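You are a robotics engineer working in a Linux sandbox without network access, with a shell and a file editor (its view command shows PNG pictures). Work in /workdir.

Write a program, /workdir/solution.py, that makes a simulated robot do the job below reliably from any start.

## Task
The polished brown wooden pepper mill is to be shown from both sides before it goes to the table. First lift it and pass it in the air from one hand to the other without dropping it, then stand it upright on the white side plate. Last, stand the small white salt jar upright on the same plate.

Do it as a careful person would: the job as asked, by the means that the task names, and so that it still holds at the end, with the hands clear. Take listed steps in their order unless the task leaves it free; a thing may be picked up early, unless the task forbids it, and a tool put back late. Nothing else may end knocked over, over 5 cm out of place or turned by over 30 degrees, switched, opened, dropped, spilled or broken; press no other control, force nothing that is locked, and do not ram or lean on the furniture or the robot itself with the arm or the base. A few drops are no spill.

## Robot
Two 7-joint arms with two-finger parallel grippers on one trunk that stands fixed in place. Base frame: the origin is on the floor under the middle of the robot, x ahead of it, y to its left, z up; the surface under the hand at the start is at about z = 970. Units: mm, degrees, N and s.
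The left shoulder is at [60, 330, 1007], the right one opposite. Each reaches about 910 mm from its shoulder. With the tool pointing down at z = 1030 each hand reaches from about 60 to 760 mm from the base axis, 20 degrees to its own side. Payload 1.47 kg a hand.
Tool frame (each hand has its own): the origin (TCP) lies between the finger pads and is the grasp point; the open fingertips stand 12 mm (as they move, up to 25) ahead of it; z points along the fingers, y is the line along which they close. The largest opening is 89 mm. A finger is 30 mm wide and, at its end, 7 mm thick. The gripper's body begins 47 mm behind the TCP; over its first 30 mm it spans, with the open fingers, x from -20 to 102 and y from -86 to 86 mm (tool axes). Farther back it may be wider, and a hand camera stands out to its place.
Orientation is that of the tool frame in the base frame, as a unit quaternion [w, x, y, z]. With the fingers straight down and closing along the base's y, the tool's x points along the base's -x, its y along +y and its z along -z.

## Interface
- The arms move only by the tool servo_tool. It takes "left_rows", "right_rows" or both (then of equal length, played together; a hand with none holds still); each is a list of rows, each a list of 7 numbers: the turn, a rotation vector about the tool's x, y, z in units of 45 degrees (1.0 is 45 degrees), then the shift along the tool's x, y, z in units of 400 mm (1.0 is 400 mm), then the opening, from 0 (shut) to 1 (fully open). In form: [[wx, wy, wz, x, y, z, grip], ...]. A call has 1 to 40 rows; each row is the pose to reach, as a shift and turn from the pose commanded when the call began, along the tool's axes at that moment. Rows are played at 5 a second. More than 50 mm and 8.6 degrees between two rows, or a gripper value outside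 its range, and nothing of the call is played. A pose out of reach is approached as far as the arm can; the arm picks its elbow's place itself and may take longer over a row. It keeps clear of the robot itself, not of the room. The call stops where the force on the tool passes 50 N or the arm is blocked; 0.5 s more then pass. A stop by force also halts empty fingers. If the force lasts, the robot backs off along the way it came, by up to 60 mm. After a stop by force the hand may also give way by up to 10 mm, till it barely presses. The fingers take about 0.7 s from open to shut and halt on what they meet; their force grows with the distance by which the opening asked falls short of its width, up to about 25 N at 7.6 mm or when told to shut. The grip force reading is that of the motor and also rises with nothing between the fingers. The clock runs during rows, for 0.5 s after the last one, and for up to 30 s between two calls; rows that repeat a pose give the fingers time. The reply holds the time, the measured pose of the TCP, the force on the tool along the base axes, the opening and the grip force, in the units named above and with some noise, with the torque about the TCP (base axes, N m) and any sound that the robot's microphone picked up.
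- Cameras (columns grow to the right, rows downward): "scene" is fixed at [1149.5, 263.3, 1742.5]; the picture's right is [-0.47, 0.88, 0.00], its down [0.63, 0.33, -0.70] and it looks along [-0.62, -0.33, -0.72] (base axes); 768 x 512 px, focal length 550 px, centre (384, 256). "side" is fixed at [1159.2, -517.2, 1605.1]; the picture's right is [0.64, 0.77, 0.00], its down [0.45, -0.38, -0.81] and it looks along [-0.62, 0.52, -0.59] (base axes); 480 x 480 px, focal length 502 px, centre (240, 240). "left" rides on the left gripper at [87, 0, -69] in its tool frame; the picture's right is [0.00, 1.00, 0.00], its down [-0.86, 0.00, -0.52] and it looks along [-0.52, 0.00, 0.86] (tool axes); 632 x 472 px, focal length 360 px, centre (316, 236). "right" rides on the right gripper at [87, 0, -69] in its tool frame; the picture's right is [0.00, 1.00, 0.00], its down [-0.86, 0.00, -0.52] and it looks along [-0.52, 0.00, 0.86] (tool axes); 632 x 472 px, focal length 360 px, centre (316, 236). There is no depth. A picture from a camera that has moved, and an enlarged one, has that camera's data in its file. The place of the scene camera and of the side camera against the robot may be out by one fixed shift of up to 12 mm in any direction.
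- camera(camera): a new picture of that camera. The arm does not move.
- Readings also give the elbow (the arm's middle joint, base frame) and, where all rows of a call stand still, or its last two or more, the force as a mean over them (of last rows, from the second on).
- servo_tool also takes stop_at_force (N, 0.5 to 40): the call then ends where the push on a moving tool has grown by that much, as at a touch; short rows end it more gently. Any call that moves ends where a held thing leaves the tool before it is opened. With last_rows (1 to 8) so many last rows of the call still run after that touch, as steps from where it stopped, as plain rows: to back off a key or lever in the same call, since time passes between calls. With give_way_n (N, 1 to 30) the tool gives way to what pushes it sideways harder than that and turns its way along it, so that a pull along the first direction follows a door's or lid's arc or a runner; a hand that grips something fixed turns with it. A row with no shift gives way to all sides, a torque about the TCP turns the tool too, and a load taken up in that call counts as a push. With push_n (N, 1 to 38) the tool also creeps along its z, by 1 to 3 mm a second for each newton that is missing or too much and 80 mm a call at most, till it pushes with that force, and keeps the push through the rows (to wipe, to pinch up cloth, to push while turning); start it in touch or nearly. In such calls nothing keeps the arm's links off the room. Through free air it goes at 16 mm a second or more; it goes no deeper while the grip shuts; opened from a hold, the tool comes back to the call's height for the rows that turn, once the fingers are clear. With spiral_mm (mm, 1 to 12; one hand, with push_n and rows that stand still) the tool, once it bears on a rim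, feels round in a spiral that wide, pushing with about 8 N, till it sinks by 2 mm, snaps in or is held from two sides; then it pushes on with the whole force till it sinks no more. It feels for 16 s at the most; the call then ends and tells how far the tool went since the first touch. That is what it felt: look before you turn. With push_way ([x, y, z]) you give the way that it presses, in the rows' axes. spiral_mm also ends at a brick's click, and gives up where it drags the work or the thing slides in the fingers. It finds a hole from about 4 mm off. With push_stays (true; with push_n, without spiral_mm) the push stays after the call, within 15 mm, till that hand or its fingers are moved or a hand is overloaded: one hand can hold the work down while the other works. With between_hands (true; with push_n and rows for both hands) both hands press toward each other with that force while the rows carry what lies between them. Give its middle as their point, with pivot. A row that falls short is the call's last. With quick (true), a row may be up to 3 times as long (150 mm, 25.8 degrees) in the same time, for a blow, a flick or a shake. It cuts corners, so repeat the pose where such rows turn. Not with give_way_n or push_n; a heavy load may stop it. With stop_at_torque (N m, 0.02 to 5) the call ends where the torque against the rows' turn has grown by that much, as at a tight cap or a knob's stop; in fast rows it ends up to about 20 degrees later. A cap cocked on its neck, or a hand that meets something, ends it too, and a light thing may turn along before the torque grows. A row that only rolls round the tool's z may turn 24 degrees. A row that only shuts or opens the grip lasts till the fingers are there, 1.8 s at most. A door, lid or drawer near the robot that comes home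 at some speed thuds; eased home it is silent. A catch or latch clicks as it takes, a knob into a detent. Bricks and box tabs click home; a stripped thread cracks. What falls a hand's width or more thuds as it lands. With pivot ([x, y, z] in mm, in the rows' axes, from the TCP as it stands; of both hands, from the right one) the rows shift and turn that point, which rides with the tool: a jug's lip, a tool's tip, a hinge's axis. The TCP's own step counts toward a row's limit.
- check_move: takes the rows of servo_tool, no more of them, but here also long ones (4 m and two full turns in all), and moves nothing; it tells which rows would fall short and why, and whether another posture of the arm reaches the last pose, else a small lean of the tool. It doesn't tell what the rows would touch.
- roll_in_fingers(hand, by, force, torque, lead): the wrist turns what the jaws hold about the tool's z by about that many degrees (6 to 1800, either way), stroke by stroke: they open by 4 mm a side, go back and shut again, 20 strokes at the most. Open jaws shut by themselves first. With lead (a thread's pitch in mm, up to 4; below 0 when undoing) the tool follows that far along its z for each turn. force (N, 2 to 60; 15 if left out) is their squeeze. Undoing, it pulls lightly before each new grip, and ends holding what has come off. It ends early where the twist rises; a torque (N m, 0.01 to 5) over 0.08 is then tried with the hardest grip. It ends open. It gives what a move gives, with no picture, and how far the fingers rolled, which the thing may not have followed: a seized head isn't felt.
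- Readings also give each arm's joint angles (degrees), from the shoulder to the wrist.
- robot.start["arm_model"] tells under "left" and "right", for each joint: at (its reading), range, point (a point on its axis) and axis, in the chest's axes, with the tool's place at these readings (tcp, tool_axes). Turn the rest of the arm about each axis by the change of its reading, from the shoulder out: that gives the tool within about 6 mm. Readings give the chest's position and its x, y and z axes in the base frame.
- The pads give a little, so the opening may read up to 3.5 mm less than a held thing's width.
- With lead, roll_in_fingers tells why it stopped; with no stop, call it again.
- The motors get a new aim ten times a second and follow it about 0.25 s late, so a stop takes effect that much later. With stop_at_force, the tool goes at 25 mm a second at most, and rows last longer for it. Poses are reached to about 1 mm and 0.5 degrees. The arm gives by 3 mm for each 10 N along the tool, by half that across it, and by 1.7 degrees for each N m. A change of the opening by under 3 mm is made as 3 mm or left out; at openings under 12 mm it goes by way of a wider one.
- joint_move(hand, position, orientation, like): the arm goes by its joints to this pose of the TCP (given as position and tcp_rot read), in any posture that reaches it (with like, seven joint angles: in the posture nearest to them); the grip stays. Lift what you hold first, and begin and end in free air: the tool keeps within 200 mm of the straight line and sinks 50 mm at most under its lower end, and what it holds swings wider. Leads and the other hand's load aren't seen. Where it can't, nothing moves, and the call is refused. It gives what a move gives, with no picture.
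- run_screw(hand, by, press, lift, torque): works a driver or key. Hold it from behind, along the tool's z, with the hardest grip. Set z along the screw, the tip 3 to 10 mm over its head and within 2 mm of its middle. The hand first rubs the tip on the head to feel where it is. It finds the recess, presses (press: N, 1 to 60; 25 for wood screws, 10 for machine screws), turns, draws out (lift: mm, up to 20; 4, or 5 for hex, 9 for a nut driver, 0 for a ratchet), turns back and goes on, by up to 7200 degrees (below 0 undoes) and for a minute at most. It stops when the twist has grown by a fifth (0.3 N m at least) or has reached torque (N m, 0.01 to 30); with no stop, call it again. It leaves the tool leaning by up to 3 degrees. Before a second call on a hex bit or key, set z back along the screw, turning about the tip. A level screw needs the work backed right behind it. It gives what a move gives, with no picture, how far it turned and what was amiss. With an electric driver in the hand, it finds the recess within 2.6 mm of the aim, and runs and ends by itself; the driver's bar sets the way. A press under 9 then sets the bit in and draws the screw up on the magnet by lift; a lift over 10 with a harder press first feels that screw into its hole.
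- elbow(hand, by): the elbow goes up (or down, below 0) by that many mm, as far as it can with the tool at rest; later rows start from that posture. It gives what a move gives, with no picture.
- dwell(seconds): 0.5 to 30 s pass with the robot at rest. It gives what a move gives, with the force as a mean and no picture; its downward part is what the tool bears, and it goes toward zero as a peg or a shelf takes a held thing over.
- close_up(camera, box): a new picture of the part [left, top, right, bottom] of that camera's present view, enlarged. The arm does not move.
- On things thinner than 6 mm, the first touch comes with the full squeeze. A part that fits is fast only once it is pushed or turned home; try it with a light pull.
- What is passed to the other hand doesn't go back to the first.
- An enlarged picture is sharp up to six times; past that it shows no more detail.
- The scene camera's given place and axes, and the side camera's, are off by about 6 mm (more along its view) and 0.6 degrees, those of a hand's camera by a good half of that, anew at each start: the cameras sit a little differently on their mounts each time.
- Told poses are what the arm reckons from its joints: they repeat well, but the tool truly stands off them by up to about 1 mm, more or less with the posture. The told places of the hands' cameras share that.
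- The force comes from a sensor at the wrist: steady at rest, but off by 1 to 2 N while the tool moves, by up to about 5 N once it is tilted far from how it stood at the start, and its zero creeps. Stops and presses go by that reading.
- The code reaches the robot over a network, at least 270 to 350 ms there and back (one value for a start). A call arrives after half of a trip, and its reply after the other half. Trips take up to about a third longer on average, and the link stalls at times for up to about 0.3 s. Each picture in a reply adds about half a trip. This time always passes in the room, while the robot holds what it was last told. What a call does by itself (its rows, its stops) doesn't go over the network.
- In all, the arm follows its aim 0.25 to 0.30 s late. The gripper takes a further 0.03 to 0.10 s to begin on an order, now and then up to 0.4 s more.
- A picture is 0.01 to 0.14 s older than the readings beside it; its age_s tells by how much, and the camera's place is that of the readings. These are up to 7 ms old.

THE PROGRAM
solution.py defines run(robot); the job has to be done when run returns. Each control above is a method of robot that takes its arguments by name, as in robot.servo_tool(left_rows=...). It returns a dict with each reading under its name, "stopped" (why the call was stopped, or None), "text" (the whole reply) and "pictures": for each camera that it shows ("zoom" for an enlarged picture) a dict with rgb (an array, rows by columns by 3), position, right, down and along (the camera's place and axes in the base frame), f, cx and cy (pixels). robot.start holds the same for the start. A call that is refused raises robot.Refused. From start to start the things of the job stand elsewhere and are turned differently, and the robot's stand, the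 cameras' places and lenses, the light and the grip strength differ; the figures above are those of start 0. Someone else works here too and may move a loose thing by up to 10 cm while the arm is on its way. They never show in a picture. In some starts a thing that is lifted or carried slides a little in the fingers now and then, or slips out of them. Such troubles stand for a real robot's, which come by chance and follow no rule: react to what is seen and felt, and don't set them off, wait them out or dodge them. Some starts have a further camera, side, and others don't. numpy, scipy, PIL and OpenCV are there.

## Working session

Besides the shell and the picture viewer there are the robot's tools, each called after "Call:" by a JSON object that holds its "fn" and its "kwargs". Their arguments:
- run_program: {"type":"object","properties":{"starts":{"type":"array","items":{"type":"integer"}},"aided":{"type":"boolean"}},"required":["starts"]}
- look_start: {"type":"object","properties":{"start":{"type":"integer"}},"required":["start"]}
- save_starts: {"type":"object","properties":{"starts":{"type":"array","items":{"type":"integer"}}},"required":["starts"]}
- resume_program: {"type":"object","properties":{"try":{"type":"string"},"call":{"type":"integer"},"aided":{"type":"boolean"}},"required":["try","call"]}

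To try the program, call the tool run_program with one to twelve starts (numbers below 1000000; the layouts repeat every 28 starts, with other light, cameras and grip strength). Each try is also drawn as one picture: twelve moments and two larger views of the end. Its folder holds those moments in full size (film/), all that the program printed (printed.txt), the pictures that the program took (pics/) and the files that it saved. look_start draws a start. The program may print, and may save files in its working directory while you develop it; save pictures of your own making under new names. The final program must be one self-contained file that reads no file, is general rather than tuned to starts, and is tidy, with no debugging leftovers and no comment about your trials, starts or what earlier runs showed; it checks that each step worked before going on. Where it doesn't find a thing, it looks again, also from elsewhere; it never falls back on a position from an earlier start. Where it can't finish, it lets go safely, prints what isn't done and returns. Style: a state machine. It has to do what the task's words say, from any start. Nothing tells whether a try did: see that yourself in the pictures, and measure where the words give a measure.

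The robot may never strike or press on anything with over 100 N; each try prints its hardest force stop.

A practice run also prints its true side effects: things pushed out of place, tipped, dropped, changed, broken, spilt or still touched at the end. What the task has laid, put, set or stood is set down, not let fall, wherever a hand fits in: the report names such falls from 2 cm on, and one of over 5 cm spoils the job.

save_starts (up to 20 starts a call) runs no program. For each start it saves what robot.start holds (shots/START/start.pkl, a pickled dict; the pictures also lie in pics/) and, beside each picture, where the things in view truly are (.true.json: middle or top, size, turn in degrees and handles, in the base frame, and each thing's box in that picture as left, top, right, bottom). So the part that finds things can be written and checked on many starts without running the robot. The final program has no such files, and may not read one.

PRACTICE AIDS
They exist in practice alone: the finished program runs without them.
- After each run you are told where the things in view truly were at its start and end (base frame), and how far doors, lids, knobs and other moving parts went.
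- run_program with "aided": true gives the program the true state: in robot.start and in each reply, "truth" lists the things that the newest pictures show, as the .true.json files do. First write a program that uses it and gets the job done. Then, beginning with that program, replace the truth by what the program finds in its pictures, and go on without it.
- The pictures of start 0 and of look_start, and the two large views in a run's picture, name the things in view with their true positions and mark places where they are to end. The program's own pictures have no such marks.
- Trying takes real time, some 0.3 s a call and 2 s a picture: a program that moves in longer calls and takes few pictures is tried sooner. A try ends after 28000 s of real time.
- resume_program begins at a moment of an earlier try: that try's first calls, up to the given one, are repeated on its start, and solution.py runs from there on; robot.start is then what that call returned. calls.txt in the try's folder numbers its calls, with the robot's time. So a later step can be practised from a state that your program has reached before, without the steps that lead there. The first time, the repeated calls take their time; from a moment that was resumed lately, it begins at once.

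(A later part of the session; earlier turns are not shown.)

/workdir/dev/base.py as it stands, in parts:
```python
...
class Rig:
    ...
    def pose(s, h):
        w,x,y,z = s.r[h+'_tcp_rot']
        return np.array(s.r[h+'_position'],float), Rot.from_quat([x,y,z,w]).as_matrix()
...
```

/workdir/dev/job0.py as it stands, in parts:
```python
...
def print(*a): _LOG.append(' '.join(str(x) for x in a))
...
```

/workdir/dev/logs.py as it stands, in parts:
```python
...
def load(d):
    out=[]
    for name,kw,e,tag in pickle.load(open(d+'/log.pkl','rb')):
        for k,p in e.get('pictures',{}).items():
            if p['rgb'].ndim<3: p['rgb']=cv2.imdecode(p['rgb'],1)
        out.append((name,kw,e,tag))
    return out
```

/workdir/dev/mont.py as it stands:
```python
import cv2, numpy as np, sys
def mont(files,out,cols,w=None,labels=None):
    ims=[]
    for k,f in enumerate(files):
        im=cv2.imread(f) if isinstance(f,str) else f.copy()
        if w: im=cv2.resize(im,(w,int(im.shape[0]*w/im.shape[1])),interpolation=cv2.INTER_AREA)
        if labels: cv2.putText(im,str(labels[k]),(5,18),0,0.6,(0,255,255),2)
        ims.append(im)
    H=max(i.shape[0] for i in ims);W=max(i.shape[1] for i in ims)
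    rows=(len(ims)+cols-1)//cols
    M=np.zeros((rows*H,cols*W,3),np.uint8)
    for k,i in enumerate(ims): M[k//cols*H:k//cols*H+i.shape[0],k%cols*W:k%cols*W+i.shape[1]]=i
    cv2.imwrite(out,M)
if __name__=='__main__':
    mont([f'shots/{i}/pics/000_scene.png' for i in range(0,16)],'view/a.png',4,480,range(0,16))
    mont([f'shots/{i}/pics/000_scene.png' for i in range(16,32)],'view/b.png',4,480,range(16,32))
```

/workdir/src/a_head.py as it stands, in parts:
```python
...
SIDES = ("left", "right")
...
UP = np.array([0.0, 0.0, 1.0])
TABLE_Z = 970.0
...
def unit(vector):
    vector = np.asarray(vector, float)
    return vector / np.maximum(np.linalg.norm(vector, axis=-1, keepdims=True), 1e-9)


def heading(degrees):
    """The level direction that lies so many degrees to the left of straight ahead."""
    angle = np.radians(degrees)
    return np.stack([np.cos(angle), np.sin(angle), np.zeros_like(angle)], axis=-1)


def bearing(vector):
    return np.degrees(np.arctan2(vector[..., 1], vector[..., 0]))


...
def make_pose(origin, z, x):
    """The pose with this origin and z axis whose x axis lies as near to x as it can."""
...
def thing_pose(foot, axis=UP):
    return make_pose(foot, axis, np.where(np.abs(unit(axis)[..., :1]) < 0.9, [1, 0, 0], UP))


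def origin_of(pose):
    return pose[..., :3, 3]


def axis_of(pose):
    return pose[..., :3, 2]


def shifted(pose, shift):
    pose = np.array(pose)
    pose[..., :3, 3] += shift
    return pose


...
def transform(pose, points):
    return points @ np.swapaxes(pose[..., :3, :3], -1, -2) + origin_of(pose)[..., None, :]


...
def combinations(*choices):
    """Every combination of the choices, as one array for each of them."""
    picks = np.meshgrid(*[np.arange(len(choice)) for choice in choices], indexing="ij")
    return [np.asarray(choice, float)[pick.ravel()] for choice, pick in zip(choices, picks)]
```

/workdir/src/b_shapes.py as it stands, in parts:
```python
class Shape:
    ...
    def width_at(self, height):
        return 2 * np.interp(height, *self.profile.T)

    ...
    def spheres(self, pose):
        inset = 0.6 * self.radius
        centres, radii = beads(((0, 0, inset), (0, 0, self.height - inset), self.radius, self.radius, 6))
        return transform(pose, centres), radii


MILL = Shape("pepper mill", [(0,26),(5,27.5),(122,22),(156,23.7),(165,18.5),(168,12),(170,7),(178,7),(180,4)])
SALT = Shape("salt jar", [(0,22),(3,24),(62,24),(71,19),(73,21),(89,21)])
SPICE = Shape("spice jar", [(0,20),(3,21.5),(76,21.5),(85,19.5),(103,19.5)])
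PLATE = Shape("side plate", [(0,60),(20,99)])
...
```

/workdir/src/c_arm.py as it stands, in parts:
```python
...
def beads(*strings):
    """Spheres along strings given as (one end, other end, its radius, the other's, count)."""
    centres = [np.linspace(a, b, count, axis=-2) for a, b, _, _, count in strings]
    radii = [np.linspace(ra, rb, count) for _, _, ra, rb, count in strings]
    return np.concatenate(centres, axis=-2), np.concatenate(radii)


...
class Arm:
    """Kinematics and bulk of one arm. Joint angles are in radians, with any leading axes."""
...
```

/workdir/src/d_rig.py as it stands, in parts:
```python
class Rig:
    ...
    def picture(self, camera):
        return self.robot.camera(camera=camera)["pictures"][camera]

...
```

```bash
cd /workdir && cat > dev/data.py <<'E'
"""Labelled pictures from aided runs: one record a picture."""
import glob,pickle,numpy as np,cv2
NAMES=('pepper mill','salt jar','spice jar','side plate')
def records(d):
    log=pickle.load(open(d+'/log.pkl','rb')); start=log[0][2]; truth={}
    out=[]
    for n,(name,kw,e,tag) in enumerate(log):
        if not e.get('pictures'): continue
        now={t['name']:t for t in e.get('truth',[]) if t['name'] in NAMES}
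        truth={**truth,**now}
        for k,p in e['pictures'].items():
            p=dict(p)
            if p['rgb'].ndim<3: p['rgb']=cv2.imdecode(p['rgb'],1)
            out.append(dict(run=d,n=n,tag=tag,cam=k if k!='zoom' else kw['camera'],pic=p,read=e,truth=dict(truth),seen=set(now)))
    return start,out
RUNS=sorted(glob.glob('runs/00[6-9]_*'))
E
cat > dev/colstat.py <<'E'
import sys,glob,pickle; sys.path.insert(0,'dev')
import numpy as np, cv2
from data import *
exec(open('src/a_head.py').read()); exec(open('src/c_arm.py').read()); exec(open('src/b_shapes.py').read())
def proj(p,P):
    d=P-np.array(p['position']); z=d@np.array(p['along'])
    return np.stack([p['cx']+p['f']*(d@np.array(p['right']))/z,p['cy']+p['f']*(d@np.array(p['down']))/z],-1),z
def samp(p,P,S=None):
    uv,z=proj(p,P); H,W=p['rgb'].shape[:2]
    ok=(z>0)&(uv[:,0]>0)&(uv[:,0]<W-1)&(uv[:,1]>0)&(uv[:,1]<H-1)
    if S is not None:
        c,r=S; C=np.array(p['position']); d=unit(P-C); t=(c-C)@d.T; q=np.sum((c-C)**2,1)[:,None]-t**2
        ok&=~((q<(r[:,None]+4)**2)&(t>25)&(t<np.linalg.norm(P-C,axis=1)+10)).any(0)
    return p['rgb'][uv[ok,1].round().astype(int),uv[ok,0].round().astype(int)].astype(float)
rng=np.random.default_rng(0); D={}
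for d in RUNS:
    start,R=records(d); arms={s:Arm(start,s) for s in SIDES}; ref={}
    for r in R:
        p=r['pic']
        g=np.stack(np.meshgrid(np.arange(400,851,10),np.arange(-250,251,10),[970.]),-1).reshape(-1,3)
        sp=[arms[s].spheres(np.radians(r['read'][s+'_joint angles']),min(89,r['read'][s+'_grip_width'])) for s in SIDES]
        S=np.concatenate([a for a,b in sp]),np.concatenate([b for a,b in sp])
        if r['cam'] not in ref: ref[r['cam']]=np.median(np.log(samp(p,g,S)+6),0); D.setdefault('ref',[]).append(ref[r['cam']][None])
        F=lambda c:np.log(c+6)-ref[r['cam']]
        hand='h' if r['cam'] in SIDES else 'f'
        if r['n']<7:
            D.setdefault('table'+hand,[]).append(F(samp(p,g[rng.choice(len(g),100)],S)))
            H,W=p['rgb'].shape[:2]; D.setdefault('all'+hand,[]).append(F(p['rgb'][rng.integers(H,size=100),rng.integers(W,size=100)].astype(float)))
        for sh,parts in ((MILL,{'mill':(12,150)}),(SALT,{'salt':(12,55),'lid':(77,85)}),(SPICE,{'spice':(12,65),'cap':(88,100)}),(PLATE,{'plate':0})):
            if sh.name not in r['seen']: continue
            t=r['truth'][sh.name]; foot=np.array([*t['centre'][:2],t['foot_top_z'][0]]); az=bearing(np.array(p['position'])-foot)
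            for nm,hh in parts.items():
                if hh:
                    h=rng.uniform(*hh,20); P=foot+h[:,None]*UP+heading(az+rng.uniform(-40,40,20))*sh.width_at(h)[:,None]/2
                    if np.linalg.norm((np.array(p['position'])-foot)[:2])<60: continue
                else:
                    if r['n']>20: continue
                    P=foot+UP*10+heading(rng.uniform(0,360,20))*rng.uniform(0,85,20)[:,None]
                D.setdefault(nm+hand,[]).append(F(samp(p,P,S)))
            if sh is SALT:
                P=foot+UP*89+heading(rng.uniform(0,360,10))*rng.uniform(0,12,10)[:,None]; D.setdefault('top'+hand,[]).append(F(samp(p,P,S)))
D={k:np.concatenate(v) for k,v in D.items()}; pickle.dump(D,open('view/col.pkl','wb'))
M=np.array([[1/3,1/3,1/3],[1,-1,0],[0,1,-1]])
for k,v in sorted(D.items()):
    f=v@M.T; print(k,len(v),[np.percentile(f[:,j],[5,25,50,75,95]).round(2).tolist() for j in range(3)])
E
python dev/colstat.py; python -c "import matplotlib; print(matplotlib.__version__)"
```

```text
allf 14800 [[-1.3, -0.21, -0.02, 0.13, 0.55], [-0.18, -0.11, -0.03, 0.0, 0.04], [-0.36, -0.22, -0.09, -0.01, 0.08]]
allh 14800 [[-1.72, -0.22, -0.0, 0.14, 0.4], [-0.16, -0.08, -0.03, 0.0, 0.04], [-0.34, -0.19, -0.1, -0.01, 0.07]]
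capf 6589 [[-1.11, -0.75, -0.51, -0.13, 0.34], [-0.06, 0.05, 0.16, 0.45, 0.72], [-0.12, 0.1, 0.53, 1.19, 1.66]]
caph 6843 [[-0.78, -0.52, -0.33, -0.12, 0.25], [-0.04, 0.04, 0.08, 0.12, 0.33], [-0.14, 0.52, 1.06, 1.27, 1.51]]
lidf 8017 [[-0.8, -0.43, -0.06, 0.21, 0.57], [-0.18, -0.13, -0.09, -0.02, 0.04], [-0.32, -0.25, -0.17, -0.05, 0.1]]
lidh 7982 [[-0.75, -0.43, -0.25, 0.02, 0.49], [-0.18, -0.12, -0.06, -0.01, 0.07], [-0.35, -0.25, -0.16, -0.05, 0.06]]
millf 8077 [[-1.35, -1.09, -0.89, -0.66, -0.15], [-0.06, 0.1, 0.18, 0.23, 0.29], [-0.21, -0.08, 0.05, 0.17, 0.32]]
millh 10203 [[-1.16, -0.85, -0.61, -0.32, 0.13], [-0.12, -0.03, 0.11, 0.17, 0.22], [-0.3, -0.23, -0.09, 0.02, 0.15]]
platef 4437 [[0.5, 0.57, 0.62, 0.66, 0.71], [-0.24, -0.2, -0.18, -0.17, -0.14], [-0.39, -0.35, -0.32, -0.28, -0.23]]
plateh 4198 [[0.57, 0.64, 0.68, 0.72, 0.79], [-0.26, -0.23, -0.21, -0.19, -0.17], [-0.44, -0.39, -0.36, -0.34, -0.3]]
ref 148 [[4.65, 4.74, 4.81, 4.88, 4.96], [0.18, 0.22, 0.24, 0.26, 0.28], [0.37, 0.41, 0.46, 0.49, 0.51]]
saltf 7899 [[-0.64, -0.27, -0.07, 0.12, 0.37], [-0.15, -0.11, -0.06, -0.02, 0.03], [-0.3, -0.21, -0.12, -0.04, 0.06]]
salth 8283 [[-0.51, -0.08, 0.12, 0.31, 0.52], [-0.17, -0.14, -0.11, -0.06, 0.03], [-0.33, -0.29, -0.23, -0.15, -0.05]]
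spicef 6417 [[-1.19, -0.94, -0.5, -0.03, 0.37], [-0.13, -0.04, 0.08, 0.59, 0.74], [-0.3, -0.17, -0.02, 0.16, 0.35]]
spiceh 7723 [[-0.97, -0.57, -0.02, 0.21, 0.48], [-0.15, -0.11, -0.07, 0.18, 0.64], [-0.34, -0.28, -0.22, -0.08, 0.15]]
tablef 13721 [[-0.41, -0.09, 0.01, 0.12, 0.63], [-0.19, -0.02, -0.0, 0.02, 0.05], [-0.34, -0.06, -0.01, 0.03, 0.1]]
tableh 12916 [[-0.49, -0.07, 0.04, 0.16, 0.68], [-0.21, -0.03, -0.01, 0.01, 0.06], [-0.37, -0.07, -0.01, 0.03, 0.09]]
topf 4022 [[-0.6, -0.06, 0.13, 0.29, 0.64], [-0.2, -0.14, -0.12, -0.08, 0.03], [-0.34, -0.27, -0.23, -0.16, 0.07]]
toph 7030 [[-0.14, 0.18, 0.47, 0.68, 0.83], [-0.26, -0.22, -0.16, -0.12, -0.06], [-0.49, -0.42, -0.3, -0.24, -0.15]]Traceback (most recent call last):
  File "<string>", line 1, in <module>
    import matplotlib; print(matplotlib.__version__)
    ^^^^^^^^^^^^^^^^^
ModuleNotFoundError: No module named 'matplotlib'
```

```bash
cd /workdir && python - <<'E'
import sys; sys.path.insert(0,'dev')
from mont import mont
from data import *
ims=[];lab=[]
for d in ['runs/008_start14','runs/009_start26','runs/008_start19']:
    s,R=records(d)
    pick=[r for r in R if r['cam'] in('left','right')]
    for k in (2,4,5,9):
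        r=pick[k]; ims.append(r['pic']['rgb'][...,::-1].copy()); lab.append(f"{r['n']} {r['tag']} {r['cam']}")
mont(ims,'view/a.png',4,500,lab)
E
```

```text
(no output)
```

View /workdir/view/a.png

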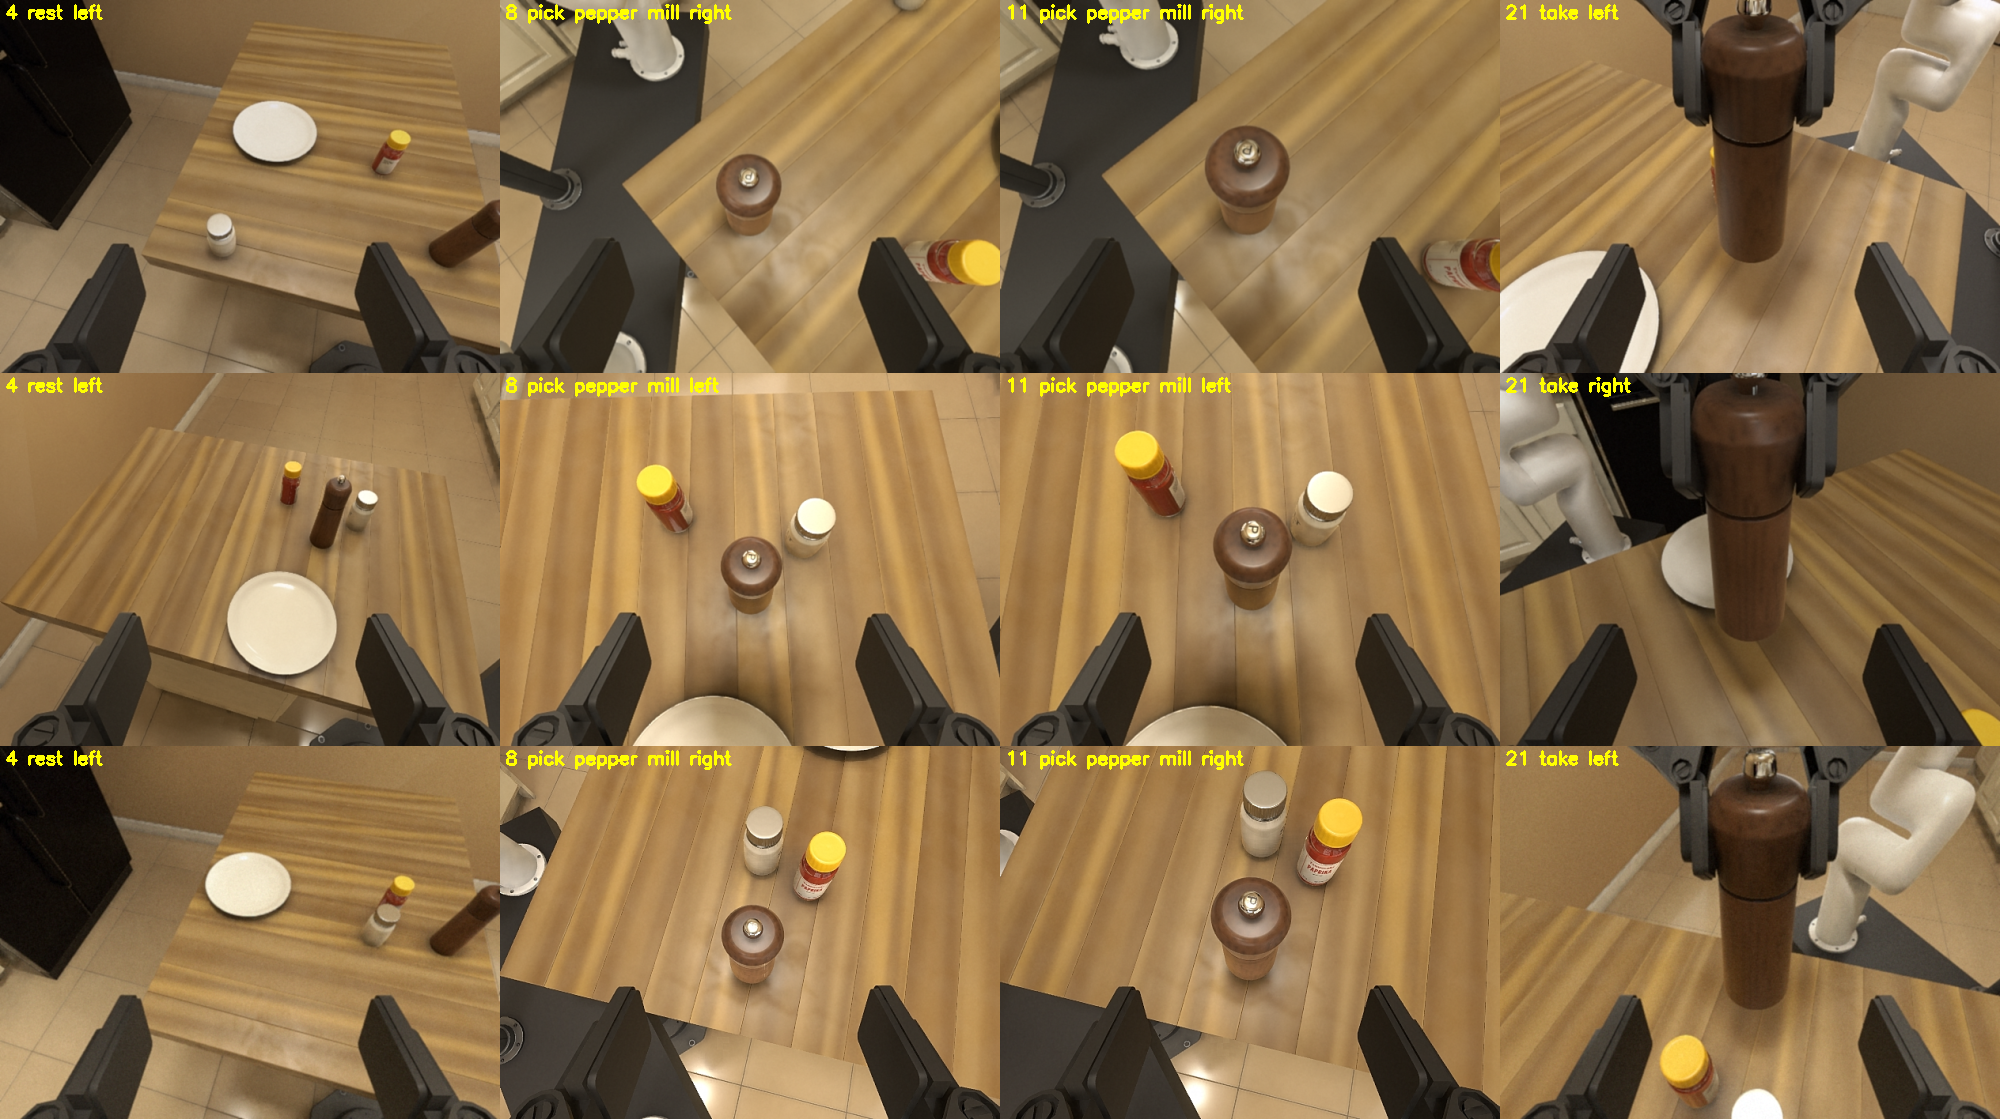

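```bash
cd /workdir && python - <<'E'
import pickle,numpy as np
s=pickle.load(open('shots/0/start.pkl','rb'))
m=s['arm_model']['left']
for k,v in m.items(): print(k,np.round(v,2).tolist() if not isinstance(v,str) else v)
print(s.keys())
import json
print(json.load(open('shots/0/pics/000_scene.true.json')))
E
cat > src/b_shapes.py <<'E'
# ---------------------------------------------------------------------------------------------
# The things
# ---------------------------------------------------------------------------------------------

# Colours are ranges of brightness, redness and yellowness, each as a logarithm and taken against
# the wood of the table in the same camera, which cancels that camera's gain and colour cast.
BROWN = ((-1.7, -0.45), (0.08, 0.35), (-0.3, 0.4))
CHINA = ((0.2, 1.2), (-0.35, -0.12), (-0.6, -0.22))
PALE = ((-0.5, 1.0), (-0.3, -0.07), (-0.55, -0.18))
YELLOW = ((-1.0, 0.6), (-0.1, 0.3), (0.55, 2.5))
RED = ((-1.5, 0.2), (0.45, 1.5), (-0.3, 0.6))
COLOUR_SLACK = np.array([0.35, 0.1, 0.12], np.float32)


class Shape:
    """A solid of revolution, given by its radius at several heights, and the colours it shows."""

    CONTOUR_STEP = 14.0

    def __init__(self, name, profile, colours):
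        self.name = name
        self.heights, self.radii = np.array(profile, float).T
        self.height, self.radius = self.heights.max(), self.radii.max()
        self.colours = np.array(colours, np.float32)
        self.slopes = np.concatenate([[1e3], np.diff(self.radii) / np.diff(self.heights), [-1e3]])
        lengths = np.insert(2.5 * self.radii, np.arange(1, len(profile)), np.diff(self.heights))
        pieces = np.ceil(lengths / self.CONTOUR_STEP).astype(int)
        places = np.concatenate([[0], np.cumsum(np.repeat(1 / pieces, pieces))])
        self.spread = np.maximum(0, 1 - np.abs(places - np.arange(2 * len(profile))[:, None]))

    def width_at(self, height):
        return 2 * np.interp(height, self.heights, self.radii)

    def middle(self, pose):
        return origin_of(pose) + axis_of(pose) * self.height / 2

    def gap(self, pose, centres, radii):
        """The distance from spheres to the cylinder that encloses the thing."""
        offset = centres - self.middle(pose)
        along = offset @ axis_of(pose)
        across = np.sqrt(np.maximum(np.sum(offset ** 2, axis=-1) - along ** 2, 0))
        return np.hypot(np.maximum(across - self.radius, 0), np.maximum(np.abs(along) - self.height / 2, 0)) - radii

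    def spheres(self, pose):
        inset = 0.6 * self.radius
        centres, radii = beads(((0, 0, inset), (0, 0, self.height - inset), self.radius, self.radius, 6))
        return transform(pose, centres), radii

    def contour(self, poses, eye):
        """For each pose, a closed line of points along the outline that an eye sees."""
        poses = make_pose(origin_of(poses), axis_of(poses), eye - origin_of(poses))
        off, _, above = np.einsum("nij,ni->jn", poses[:, :3, :3], eye - origin_of(poses))[..., None]
        corner = np.minimum(np.arange(len(self.slopes)), len(self.radii) - 1)
        grazing = (self.radii[corner] + self.slopes * (above - self.heights[corner])) / np.maximum(off, 1e-3)
        angles = np.repeat(np.arccos(np.clip(grazing, -1, 1)), 2, axis=1)[:, 1:-1] @ self.spread
        radii, heights = np.repeat([self.radii, self.heights], 2, axis=1) @ self.spread
        half = np.stack(np.broadcast_arrays(radii * np.cos(angles), radii * np.sin(angles), heights), axis=-1)
        return transform(poses, np.concatenate([half, half[:, -2:0:-1] * [1, -1, 1]], axis=1))

    def likeness(self, colours):
        """From 0 to 1, how well colours match one of the thing's own."""
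        low, high = self.colours[..., 0], self.colours[..., 1]
        excess = (colours[..., None, :] - np.clip(colours[..., None, :], low, high)) / COLOUR_SLACK
        return np.exp(-np.sum(excess ** 2, axis=-1).min(axis=-1))


MILL = Shape("pepper mill", [(1, 27.5), (122, 22), (157, 23.7), (167, 17)], [BROWN])
SALT = Shape("salt jar", [(1, 24), (63, 24), (89, 20.5)], [PALE])
SPICE = Shape("spice jar", [(1, 21.5), (76, 21.5), (103, 19.5)], [YELLOW, RED])
PLATE = Shape("side plate", [(0, 60), (19, 100)], [CHINA])
SHAPES = (MILL, SALT, SPICE, PLATE)


E
cat > src/f_view.py <<'E'
# ---------------------------------------------------------------------------------------------
# Seeing
# ---------------------------------------------------------------------------------------------

def tints(rgb):
    """Brightness, redness and yellowness of each pixel, as logarithms."""
    logs = np.log(cv2.GaussianBlur(np.float32(rgb), (0, 0), 0.7) + 6)
    return logs @ np.float32([[1 / 3, 1, 0], [1 / 3, -1, 1], [1 / 3, 0, -1]])


class View:
    """One picture, which tells how well it shows a thing in any pose."""

    CONTRAST_SCALE = np.float32([0.35, 0.14, 0.2])

    def __init__(self, picture, on_hand, wood=None):
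        self.eye = np.array(picture["position"], float)
        self.axes = np.array([picture["right"], picture["down"], picture["along"]], float)
        self.focal = picture["f"]
        self.centre = np.array([picture["cx"], picture["cy"]]) - 0.5
        self.on_hand = on_hand
        self.colours = tints(picture["rgb"])
        self.clear = np.full(self.colours.shape[:2], np.inf, np.float32)
        self.wood = self.table_colour() if wood is None else wood
        self.colours -= self.wood

    def project(self, points):
        seen = (points - self.eye) @ self.axes.T
        depth = np.maximum(seen[..., 2], 1e-3)
        return self.centre + self.focal * seen[..., :2] / depth[..., None], depth

    def error(self, point):
        """By how much the camera's mounting may misplace this point."""
        return (0.55 if self.on_hand else 1.0) * np.hypot(6, 0.0105 * np.linalg.norm(point - self.eye))

    def table_colour(self):
        x, y = combinations(np.arange(400, 851, 10), np.arange(-250, 251, 10))
        pixels, depth = self.project(np.column_stack([x, y, np.full_like(x, TABLE_Z)])[None])
        return np.median(self.sample(pixels)[self.shows(pixels, depth)], axis=0)

    def hide(self, centres, radii):
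        """Notes that nothing can be seen behind these spheres."""
        pixels, depths = self.project(centres)
        sizes = self.focal * radii * np.linalg.norm(centres - self.eye, axis=1) / depths ** 2
        for k in np.argsort(-depths):
            if depths[k] > 1.5 * radii[k] and np.abs(pixels[k]).max() < 5000:
                cv2.circle(self.clear, tuple(int(v) for v in pixels[k]), int(sizes[k]) + 2, float(depths[k]), -1)

    def sample(self, pixels):
        return cv2.remap(self.colours, np.float32(pixels), None, cv2.INTER_LINEAR, borderMode=cv2.BORDER_REPLICATE)

    def shows(self, pixels, depths):
        return cv2.remap(self.clear, np.float32(pixels), None, cv2.INTER_NEAREST) > depths + 10

    def parts(self, shape, poses, slack):
        pixels, depths = self.project(shape.contour(poses, self.eye))
        tangents = np.roll(pixels, -1, axis=1) - np.roll(pixels, 1, axis=1)
        lengths = np.linalg.norm(tangents, axis=-1) + 1e-9
        along = tangents / lengths[..., None] * np.maximum(slack * self.focal / depths, 1.3)[..., None]
        outward = along[..., ::-1] * [-1, 1]
        inner, outer = self.sample(pixels - outward), self.sample(pixels + outward)
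        across = np.linalg.norm((inner - outer) / self.CONTRAST_SCALE, axis=-1)
        beside = np.linalg.norm((self.sample(pixels + along) - self.sample(pixels - along)) / self.CONTRAST_SCALE, axis=-1)
        middle = np.sum(pixels * lengths[..., None], axis=1, keepdims=True) / lengths.sum(axis=1)[:, None, None]
        core = self.sample(pixels + 0.45 * (middle - pixels))
        weights = lengths * (self.shows(pixels - outward, depths) & self.shows(pixels + outward, depths))
        return pixels, outward, weights, lengths, across, beside, shape.likeness(inner), shape.likeness(outer), shape.likeness(core)

    def match(self, shape, poses, slack):
        """For each pose, how well the picture bears out the outline, and the share of it in sight."""
        pixels, outward, weights, lengths, across, beside, inner, outer, core = self.parts(shape, poses, slack)
        edge = (across ** 2 - beside ** 2) / (across ** 2 + beside ** 2 + 0.5)
        total = weights.sum(axis=1) + 1e-9
        edges = np.sum(weights * edge * (0.4 + 0.6 * inner), axis=1) / total
        fill = np.sum(weights * core, axis=1) / total
        return edges * np.sqrt(fill), total / lengths.sum(axis=1)


E
cat > dev/lib.py <<'E'
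import sys; sys.path.insert(0,'dev')
import pickle,glob,time
from data import *
from mont import mont
for f in ('a_head','c_arm','b_shapes','f_view'): exec(open(f'src/{f}.py').read())
def true_pose(t): return thing_pose([*t['centre'][:2],t['foot_top_z'][0]])
def views(d):
    start,R=records(d); arms={s:Arm(start,s) for s in SIDES}; wood={}
    for r in R:
        v=View(r['pic'],r['cam'] in SIDES,wood.get(r['cam'])); wood[r['cam']]=v.wood
        sp=[arms[s].spheres(np.radians(r['read'][s+'_joint angles']),min(89,r['read'][s+'_grip_width'])) for s in SIDES]
        v.hide(np.concatenate([a for a,b in sp]),np.concatenate([b for a,b in sp]))
        yield r,v
def draw(v,rgb,shape,pose,col=(0,255,0),S=1):
    px,out,w,l,*_=v.parts(shape,pose[None],2)
    for p,o,ww in zip(px[0],out[0],w[0]):
        if np.abs(p).max()>4000: continue
        p=(p+.5)*S-.5
        cv2.line(rgb,tuple(int(x*16) for x in p),tuple(int(x*16) for x in p+unit(o)*4),col if ww>0 else (0,0,255),1,cv2.LINE_AA,4)
E
cat > dev/v1.py <<'E'
exec(open('dev/lib.py').read())
ims=[]
for r,v in views('runs/008_start19'):
    if r['n'] in (4,6,11,13,21,31,44,51,53):
        im=r['pic']['rgb'][...,::-1].copy(); im[np.isfinite(v.clear)]=im[np.isfinite(v.clear)]*0.6+np.array([90,0,0])
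        for sh in SHAPES:
            if sh.name in r['seen']: draw(v,im,sh,true_pose(r['truth'][sh.name])); print(r['n'],sh.name,np.round(v.match(sh,true_pose(r['truth'][sh.name])[None],4),2).ravel())
        ims.append(im)
mont(ims,'view/a.png',3,632)
E
python dev/v1.py
```

```text
at [47.76, -14.26, -5.56, 69.73, -1.67, 124.48, -138.57]
range [[-175.0, 175.0], [-116.0, 118.0], [-175.0, 175.0], [-3.0, 181.0], [-175.0, 175.0], [-95.0, 178.0], [-175.0, 175.0]]
point [[60.0, 330.0, 0.0], [60.0, 330.0, 0.0], [11.5, 383.4, 284.0], [49.3, 349.4, 296.8], [229.6, 193.2, 554.5], [229.6, 193.2, 554.5], [286.6, 142.9, 457.5]]
axis [[0.0, 0.0, -1.0], [0.74, 0.67, 0.0], [0.17, -0.18, -0.97], [0.67, 0.74, -0.02], [-0.62, 0.55, -0.57], [0.66, 0.75, 0.0], [0.0, -0.0, 1.0]]
4 pepper mill [0.6  0.84]
4 salt jar [0.22 1.  ]
4 side plate [0.56 1.  ]
6 pepper mill [0.05 1.  ]
6 salt jar [0.04 1.  ]
6 side plate [0.33 1.  ]
11 pepper mill [0.25 1.  ]
11 salt jar [0.58 1.  ]
11 spice jar [0.48 1.  ]
11 side plate [0. 0.]
13 pepper mill [0.32 0.91]
13 salt jar [0.5 1. ]
13 spice jar [0.5 1. ]
13 side plate [0. 0.]
21 pepper mill [0.61 0.68]
21 salt jar [0.87 0.42]
21 spice jar [0.25 0.97]
21 side plate [0. 0.]
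31 pepper mill [0.33 0.61]
31 salt jar [0. 0.]
31 spice jar [0. 0.]
31 side plate [0. 0.]
44 pepper mill [0.26 1.  ]
44 salt jar [0. 0.]
44 spice jar [0. 0.]
44 side plate [0.54 0.47]Traceback (most recent call last):
  File "<stdin>", line 4, in <module>
    return _wrapfunc(a, 'round', decimals=decimals, out=out)
    return _wrapit(obj, method, *args, **kwds)
    result = getattr(arr, method)(*args, **kwds)
numpy._core._exceptions._UFuncOutputCastingError: Cannot cast ufunc 'multiply' output from dtype('float64') to dtype('bool') with casting rule 'same_kind'
```

View /workdir/view/a.png

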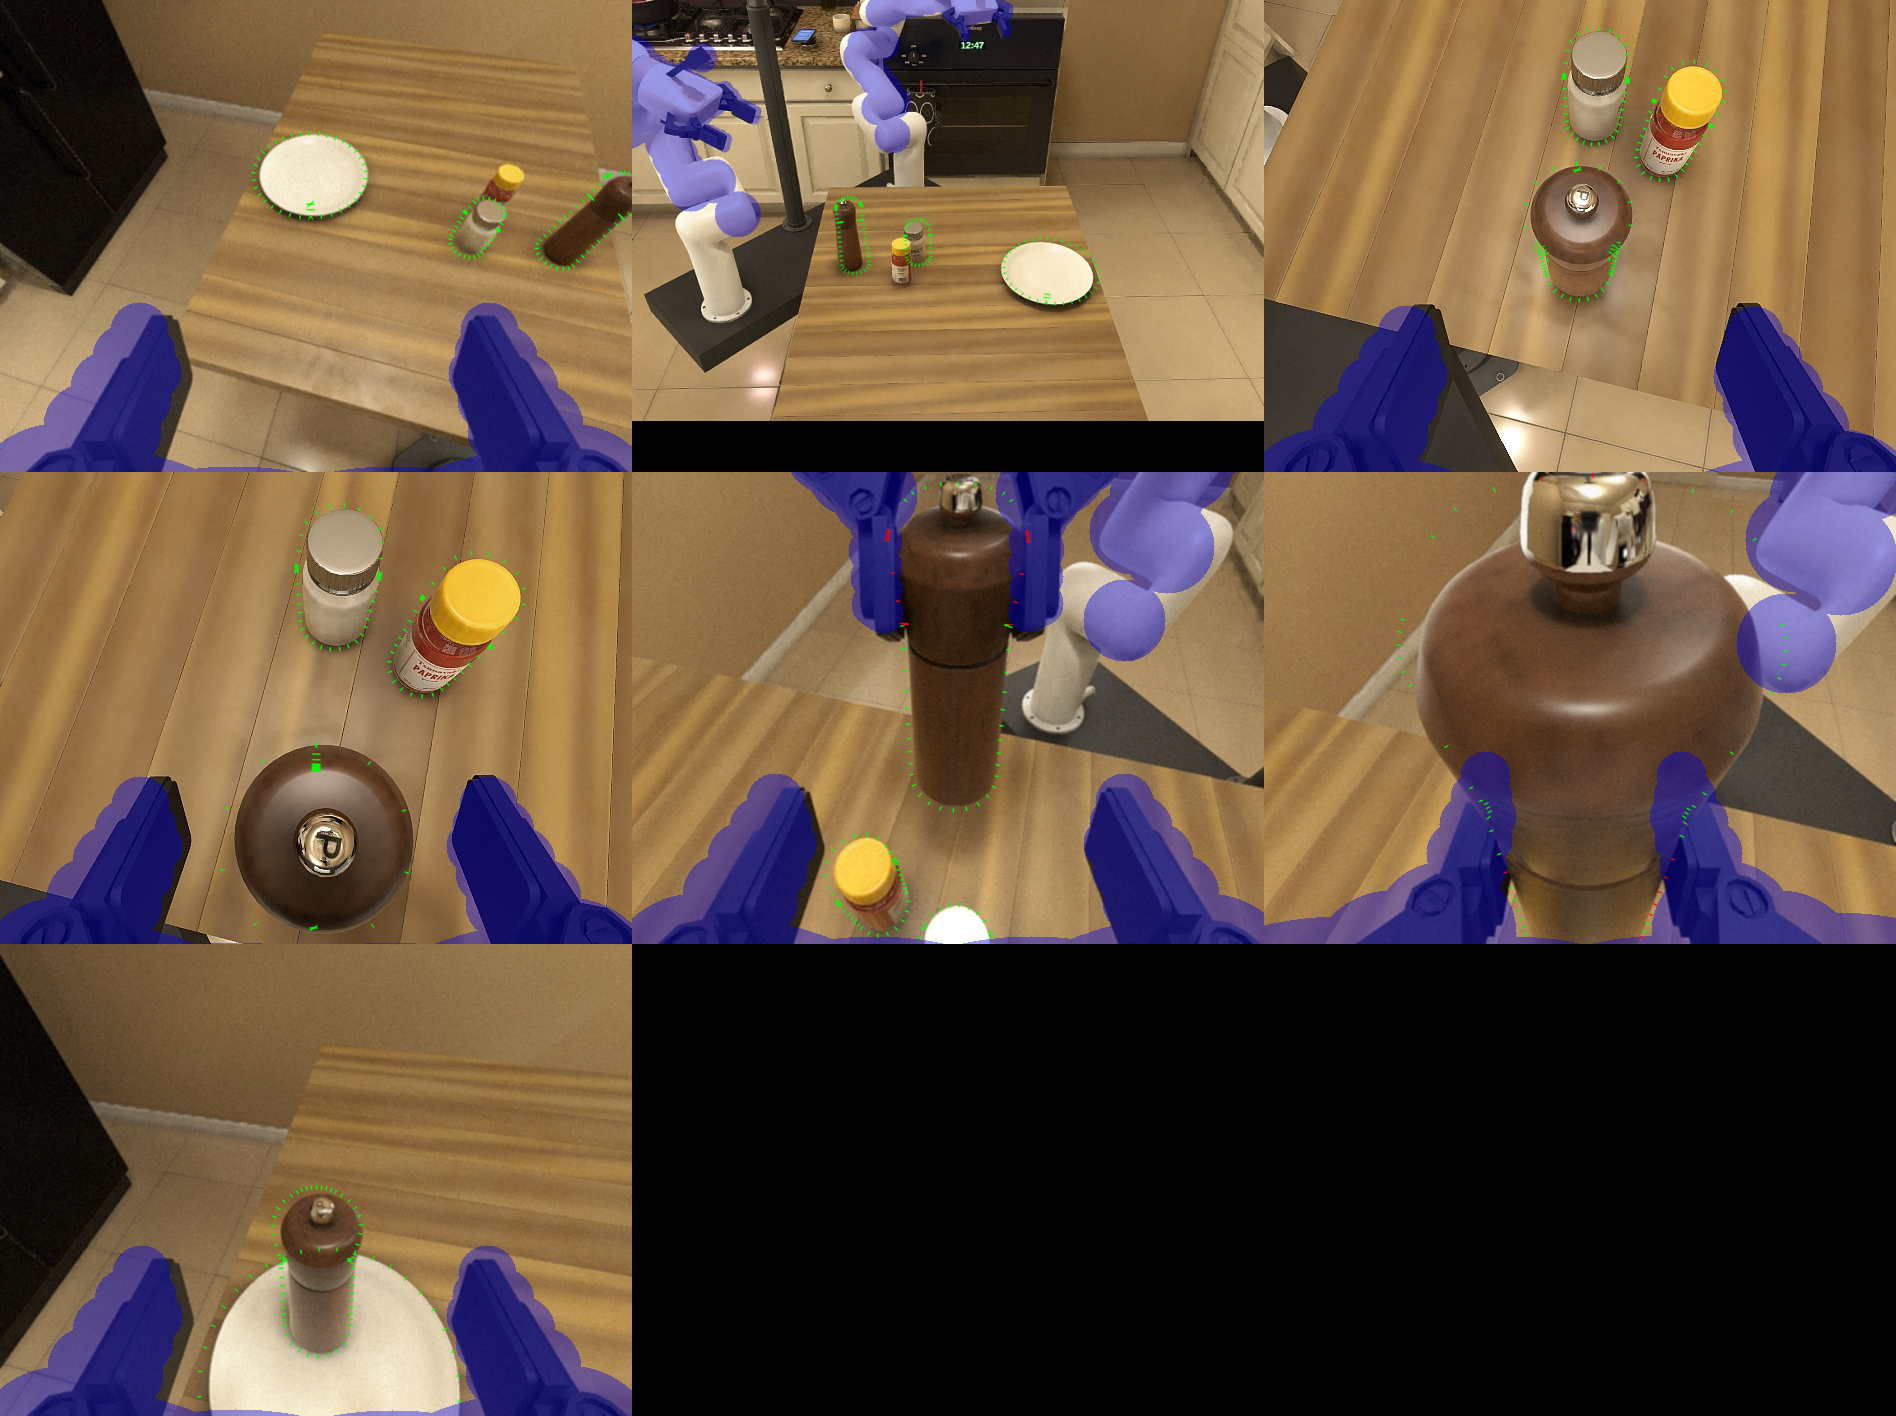

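```bash
cd /workdir && cat > dev/fitprof.py <<'E'
exec(open('dev/lib.py').read())
Shape.CONTOUR_STEP=6
rng=np.random.default_rng(0)
def sharp(v,sh,poses):
    px,out,w,l,across,beside,i,o,c=v.parts(sh,poses,0.3)
    return (w*np.sqrt(across)).sum(1)/(w.sum(1)+1e-9)
def refine(v,sh,pose,first=True):
    for s,sl in (((3,3),(2,2),(1,1.2)) if first else ())+((.6,0),(.3,0),(.15,0)):
        P=shifted(np.repeat(pose[None],120,0),rng.normal(size=(120,3))*s*(np.arange(120)>0)[:,None])
        sc=v.match(sh,P,sl)[0] if sl else sharp(v,sh,P); pose=P[sc.argmax()]
    return pose
sets={s:[] for s in SHAPES}
for d in RUNS[::2]:
    for r,v in views(d):
        if r['cam'] not in SIDES: continue
        for sh in SHAPES:
            if sh.name not in r['seen']: continue
            p=true_pose(r['truth'][sh.name]); dist=np.linalg.norm(sh.middle(p)-v.eye)
            if v.match(sh,p[None],3)[1][0]>(.6 if r['tag']=='take' else .9) and 150<dist<(600 if sh is PLATE else 330) and rng.random()<.45 and r['truth'][sh.name]['tilt']<1: sets[sh].append([v,p,p,r['tag']])
start={MILL:[(1,27.5),(60,25),(122,22),(154,23.7),(163,17)],SALT:[(1,24),(63,24),(89,20.5)],SPICE:[(1,21.5),(76,21.5),(103,19.5)],PLATE:[(17,100),(19,100)]}
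for sh in SHAPES:
    S=sets[sh][:45]; prof=np.array(start[sh],float); mk=lambda p:Shape(sh.name,p,sh.colours)
    for it in range(4):
        s2=mk(prof)
        for e in S: e[2]=refine(e[0],s2,e[2],it==0)
        off=np.array([origin_of(e[2])-origin_of(e[1]) for e in S])
        tot=lambda p:(lambda s:np.mean([sharp(e[0],s,e[2][None])[0] for e in S]))(mk(p))
        best=tot(prof)
        for i in range(len(prof)):
            for j in range(2):
                for dlt in (-2,2,-1,1,-.4,.4):
                    q=prof.copy(); q[i,j]+=dlt
                    if (np.diff(q[:,0])<=0.5).any(): continue
                    t=tot(q)
                    if t>best: best,prof=t,q
        print(sh.name,len(S),round(best,3),prof.round(1).tolist(),'off',np.median(off,0).round(1),off.std(0).round(1))
E
time python dev/fitprof.py
```

```text
pepper mill 45 1.054 [[0.6, 27.5], [56.6, 24.6], [122.0, 22.4], [154.0, 23.7], [163.0, 17.6]] off [-0.5  1.1  2.2] [2.4 2.2 3.4]
pepper mill 45 1.077 [[0.6, 27.5], [55.6, 24.6], [122.0, 22.4], [154.0, 23.7], [163.0, 18.0]] off [-0.4  0.8  2.4] [2.4 2.4 3.5]
pepper mill 45 1.091 [[0.6, 27.5], [55.6, 24.6], [122.0, 22.4], [154.0, 23.7], [163.0, 18.4]] off [-0.5  0.8  2.5] [2.3 2.5 3.6]
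pepper mill 45 1.1 [[0.6, 27.5], [55.6, 24.6], [122.0, 22.4], [154.0, 23.7], [163.0, 18.4]] off [-0.4  0.8  2.4] [2.3 2.6 3.7]
salt jar 38 0.957 [[1.0, 24.4], [59.6, 24.0], [89.0, 20.5]] off [ 0.4  0.4 -4.1] [2.2 2.2 2.9]
salt jar 38 0.977 [[2.0, 24.4], [58.0, 24.0], [89.0, 20.5]] off [ 0.5  0.5 -4.4] [2.2 2.1 3.2]
salt jar 38 0.984 [[2.6, 24.4], [56.6, 24.0], [89.0, 20.5]] off [ 0.5  0.5 -4.1] [2.3 2.1 3.5]
salt jar 38 0.987 [[3.0, 24.4], [56.6, 24.0], [89.0, 20.5]] off [ 0.2  0.3 -4.2] [2.3 2.  3.5]
spice jar 8 0.985 [[1.6, 21.9], [74.0, 21.1], [103.0, 19.5]] off [ 0.2  0.8 -2.1] [3.8 3.7 2.8]
spice jar 8 0.994 [[1.6, 21.9], [74.0, 21.1], [103.0, 19.5]] off [ 0.1  0.5 -3.3] [4.2 4.  2.8]
spice jar 8 0.998 [[1.6, 21.9], [74.0, 21.1], [103.0, 19.5]] off [ 0.1  0.1 -4. ] [4.7 4.1 3. ]
spice jar 8 1.0 [[1.6, 21.9], [74.0, 21.1], [103.0, 19.5]] off [ 0.1  0.1 -4.3] [5.  4.2 3.2]
side plate 39 1.524 [[17.0, 100.0], [19.0, 100.0]] off [-0.4  0.5  2.7] [2.4 2.  4. ]
side plate 39 1.524 [[17.0, 100.0], [19.0, 100.0]] off [-0.4  0.6  2.9] [2.4 2.1 4. ]
side plate 39 1.525 [[17.0, 100.0], [19.0, 100.0]] off [-0.4  0.6  3. ] [2.4 2.1 4. ]
side plate 39 1.525 [[17.0, 100.0], [19.0, 100.0]] off [-0.4  0.5  3. ] [2.4 2.1 3.9]
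real	0m33.554s
user	0m32.364s
sys	0m1.275s
```

```bash
cd /workdir && python - <<'E'
import json
for t in json.load(open('shots/0/pics/000_scene.true.json')): print(t)
E
sed -i 's/rng.normal(size=(120,3))\*s\*/rng.normal(size=(120,3))*[1,1,0]*s*/; s/RUNS\[::2\]/RUNS/; s/\[:45\]/[::max(1,len(sets[sh])\/\/70)]/; s/range(4):/range(5):/' dev/fitprof.py && sed -i "s/off=np.array(\[origin_of(e\[2\])-origin_of(e\[1\]) for e in S\])/off=np.array([(origin_of(e[2])-origin_of(e[1]))@make_pose(0*UP,UP,origin_of(e[1])-e[0].eye)[:3,:3] for e in S])/" dev/fitprof.py && time python dev/fitprof.py
```

```text
time_s
things
pepper mill 112 0.974 [[0.6, 27.5], [56.6, 25.0], [118.6, 22.4], [154.0, 23.7], [163.6, 17.0]] off [ 1.5 -0.3  0. ] [3.1 2.3 0. ]
pepper mill 112 0.981 [[0.0, 27.5], [56.6, 25.0], [118.6, 22.4], [154.0, 23.7], [163.6, 17.4]] off [ 1.5 -0.3  0. ] [3.1 2.3 0. ]
pepper mill 112 0.984 [[-0.6, 27.5], [56.6, 25.0], [118.6, 22.4], [154.0, 23.7], [163.6, 17.8]] off [ 1.6 -0.3  0. ] [3.1 2.3 0. ]
pepper mill 112 0.986 [[-1.0, 27.5], [56.2, 25.0], [118.6, 22.4], [154.0, 23.7], [163.6, 17.8]] off [ 1.4 -0.3  0. ] [3.1 2.3 0. ]
pepper mill 112 0.986 [[-1.0, 27.5], [56.2, 25.0], [118.6, 22.4], [154.0, 23.7], [163.6, 17.8]] off [ 1.4 -0.3  0. ] [3.1 2.3 0. ]
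salt jar 75 0.913 [[1.4, 24.0], [59.6, 24.0], [89.0, 20.5]] off [ 0.2 -0.5  0. ] [2.6 2.5 0. ]
salt jar 75 0.921 [[1.4, 24.0], [56.2, 24.0], [89.0, 20.5]] off [ 0.2 -0.4  0. ] [2.7 2.4 0. ]
salt jar 75 0.924 [[1.4, 24.0], [52.8, 24.0], [89.0, 20.5]] off [ 0.2 -0.4  0. ] [2.6 2.5 0. ]
salt jar 75 0.926 [[1.4, 24.0], [52.8, 24.0], [89.0, 20.5]] off [ 0.2 -0.4  0. ] [2.7 2.5 0. ]
salt jar 75 0.926 [[1.4, 24.0], [52.8, 24.0], [89.0, 20.5]] off [ 0.2 -0.4  0. ] [2.7 2.5 0. ]
spice jar 17 0.885 [[1.6, 21.5], [72.6, 18.1], [102.6, 19.5]] off [-2.5 -0.7  0. ] [6.7 2.7 0. ]
spice jar 17 0.911 [[2.2, 21.5], [72.6, 18.1], [102.6, 19.1]] off [-2.6 -1.2  0. ] [7.  2.9 0. ]
spice jar 17 0.921 [[2.2, 21.5], [72.6, 18.1], [102.6, 19.1]] off [-1.8 -1.4  0. ] [7.1 2.9 0. ]
spice jar 17 0.921 [[2.2, 21.5], [72.6, 18.1], [102.6, 19.1]] off [-1.8 -1.4  0. ] [7.  2.9 0. ]
spice jar 17 0.921 [[2.2, 21.5], [72.6, 18.1], [102.6, 19.1]] off [-1.8 -1.4  0. ] [7.  2.9 0. ]
side plate 84 1.258 [[16.6, 100.0], [19.4, 100.0]] off [0.4 0.2 0. ] [3.5 3.5 0. ]
side plate 84 1.26 [[16.6, 100.0], [19.4, 100.0]] off [0.5 0.2 0. ] [3.5 3.5 0. ]
side plate 84 1.261 [[16.6, 100.0], [19.4, 100.0]] off [0.5 0.2 0. ] [3.5 3.5 0. ]
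side plate 84 1.261 [[16.6, 100.0], [19.4, 100.0]] off [0.5 0.2 0. ] [3.5 3.5 0. ]
side plate 84 1.261 [[16.6, 100.0], [19.4, 100.0]] off [0.5 0.2 0. ] [3.5 3.5 0. ]
real	1m32.228s
user	1m29.307s
sys	0m2.944s
```

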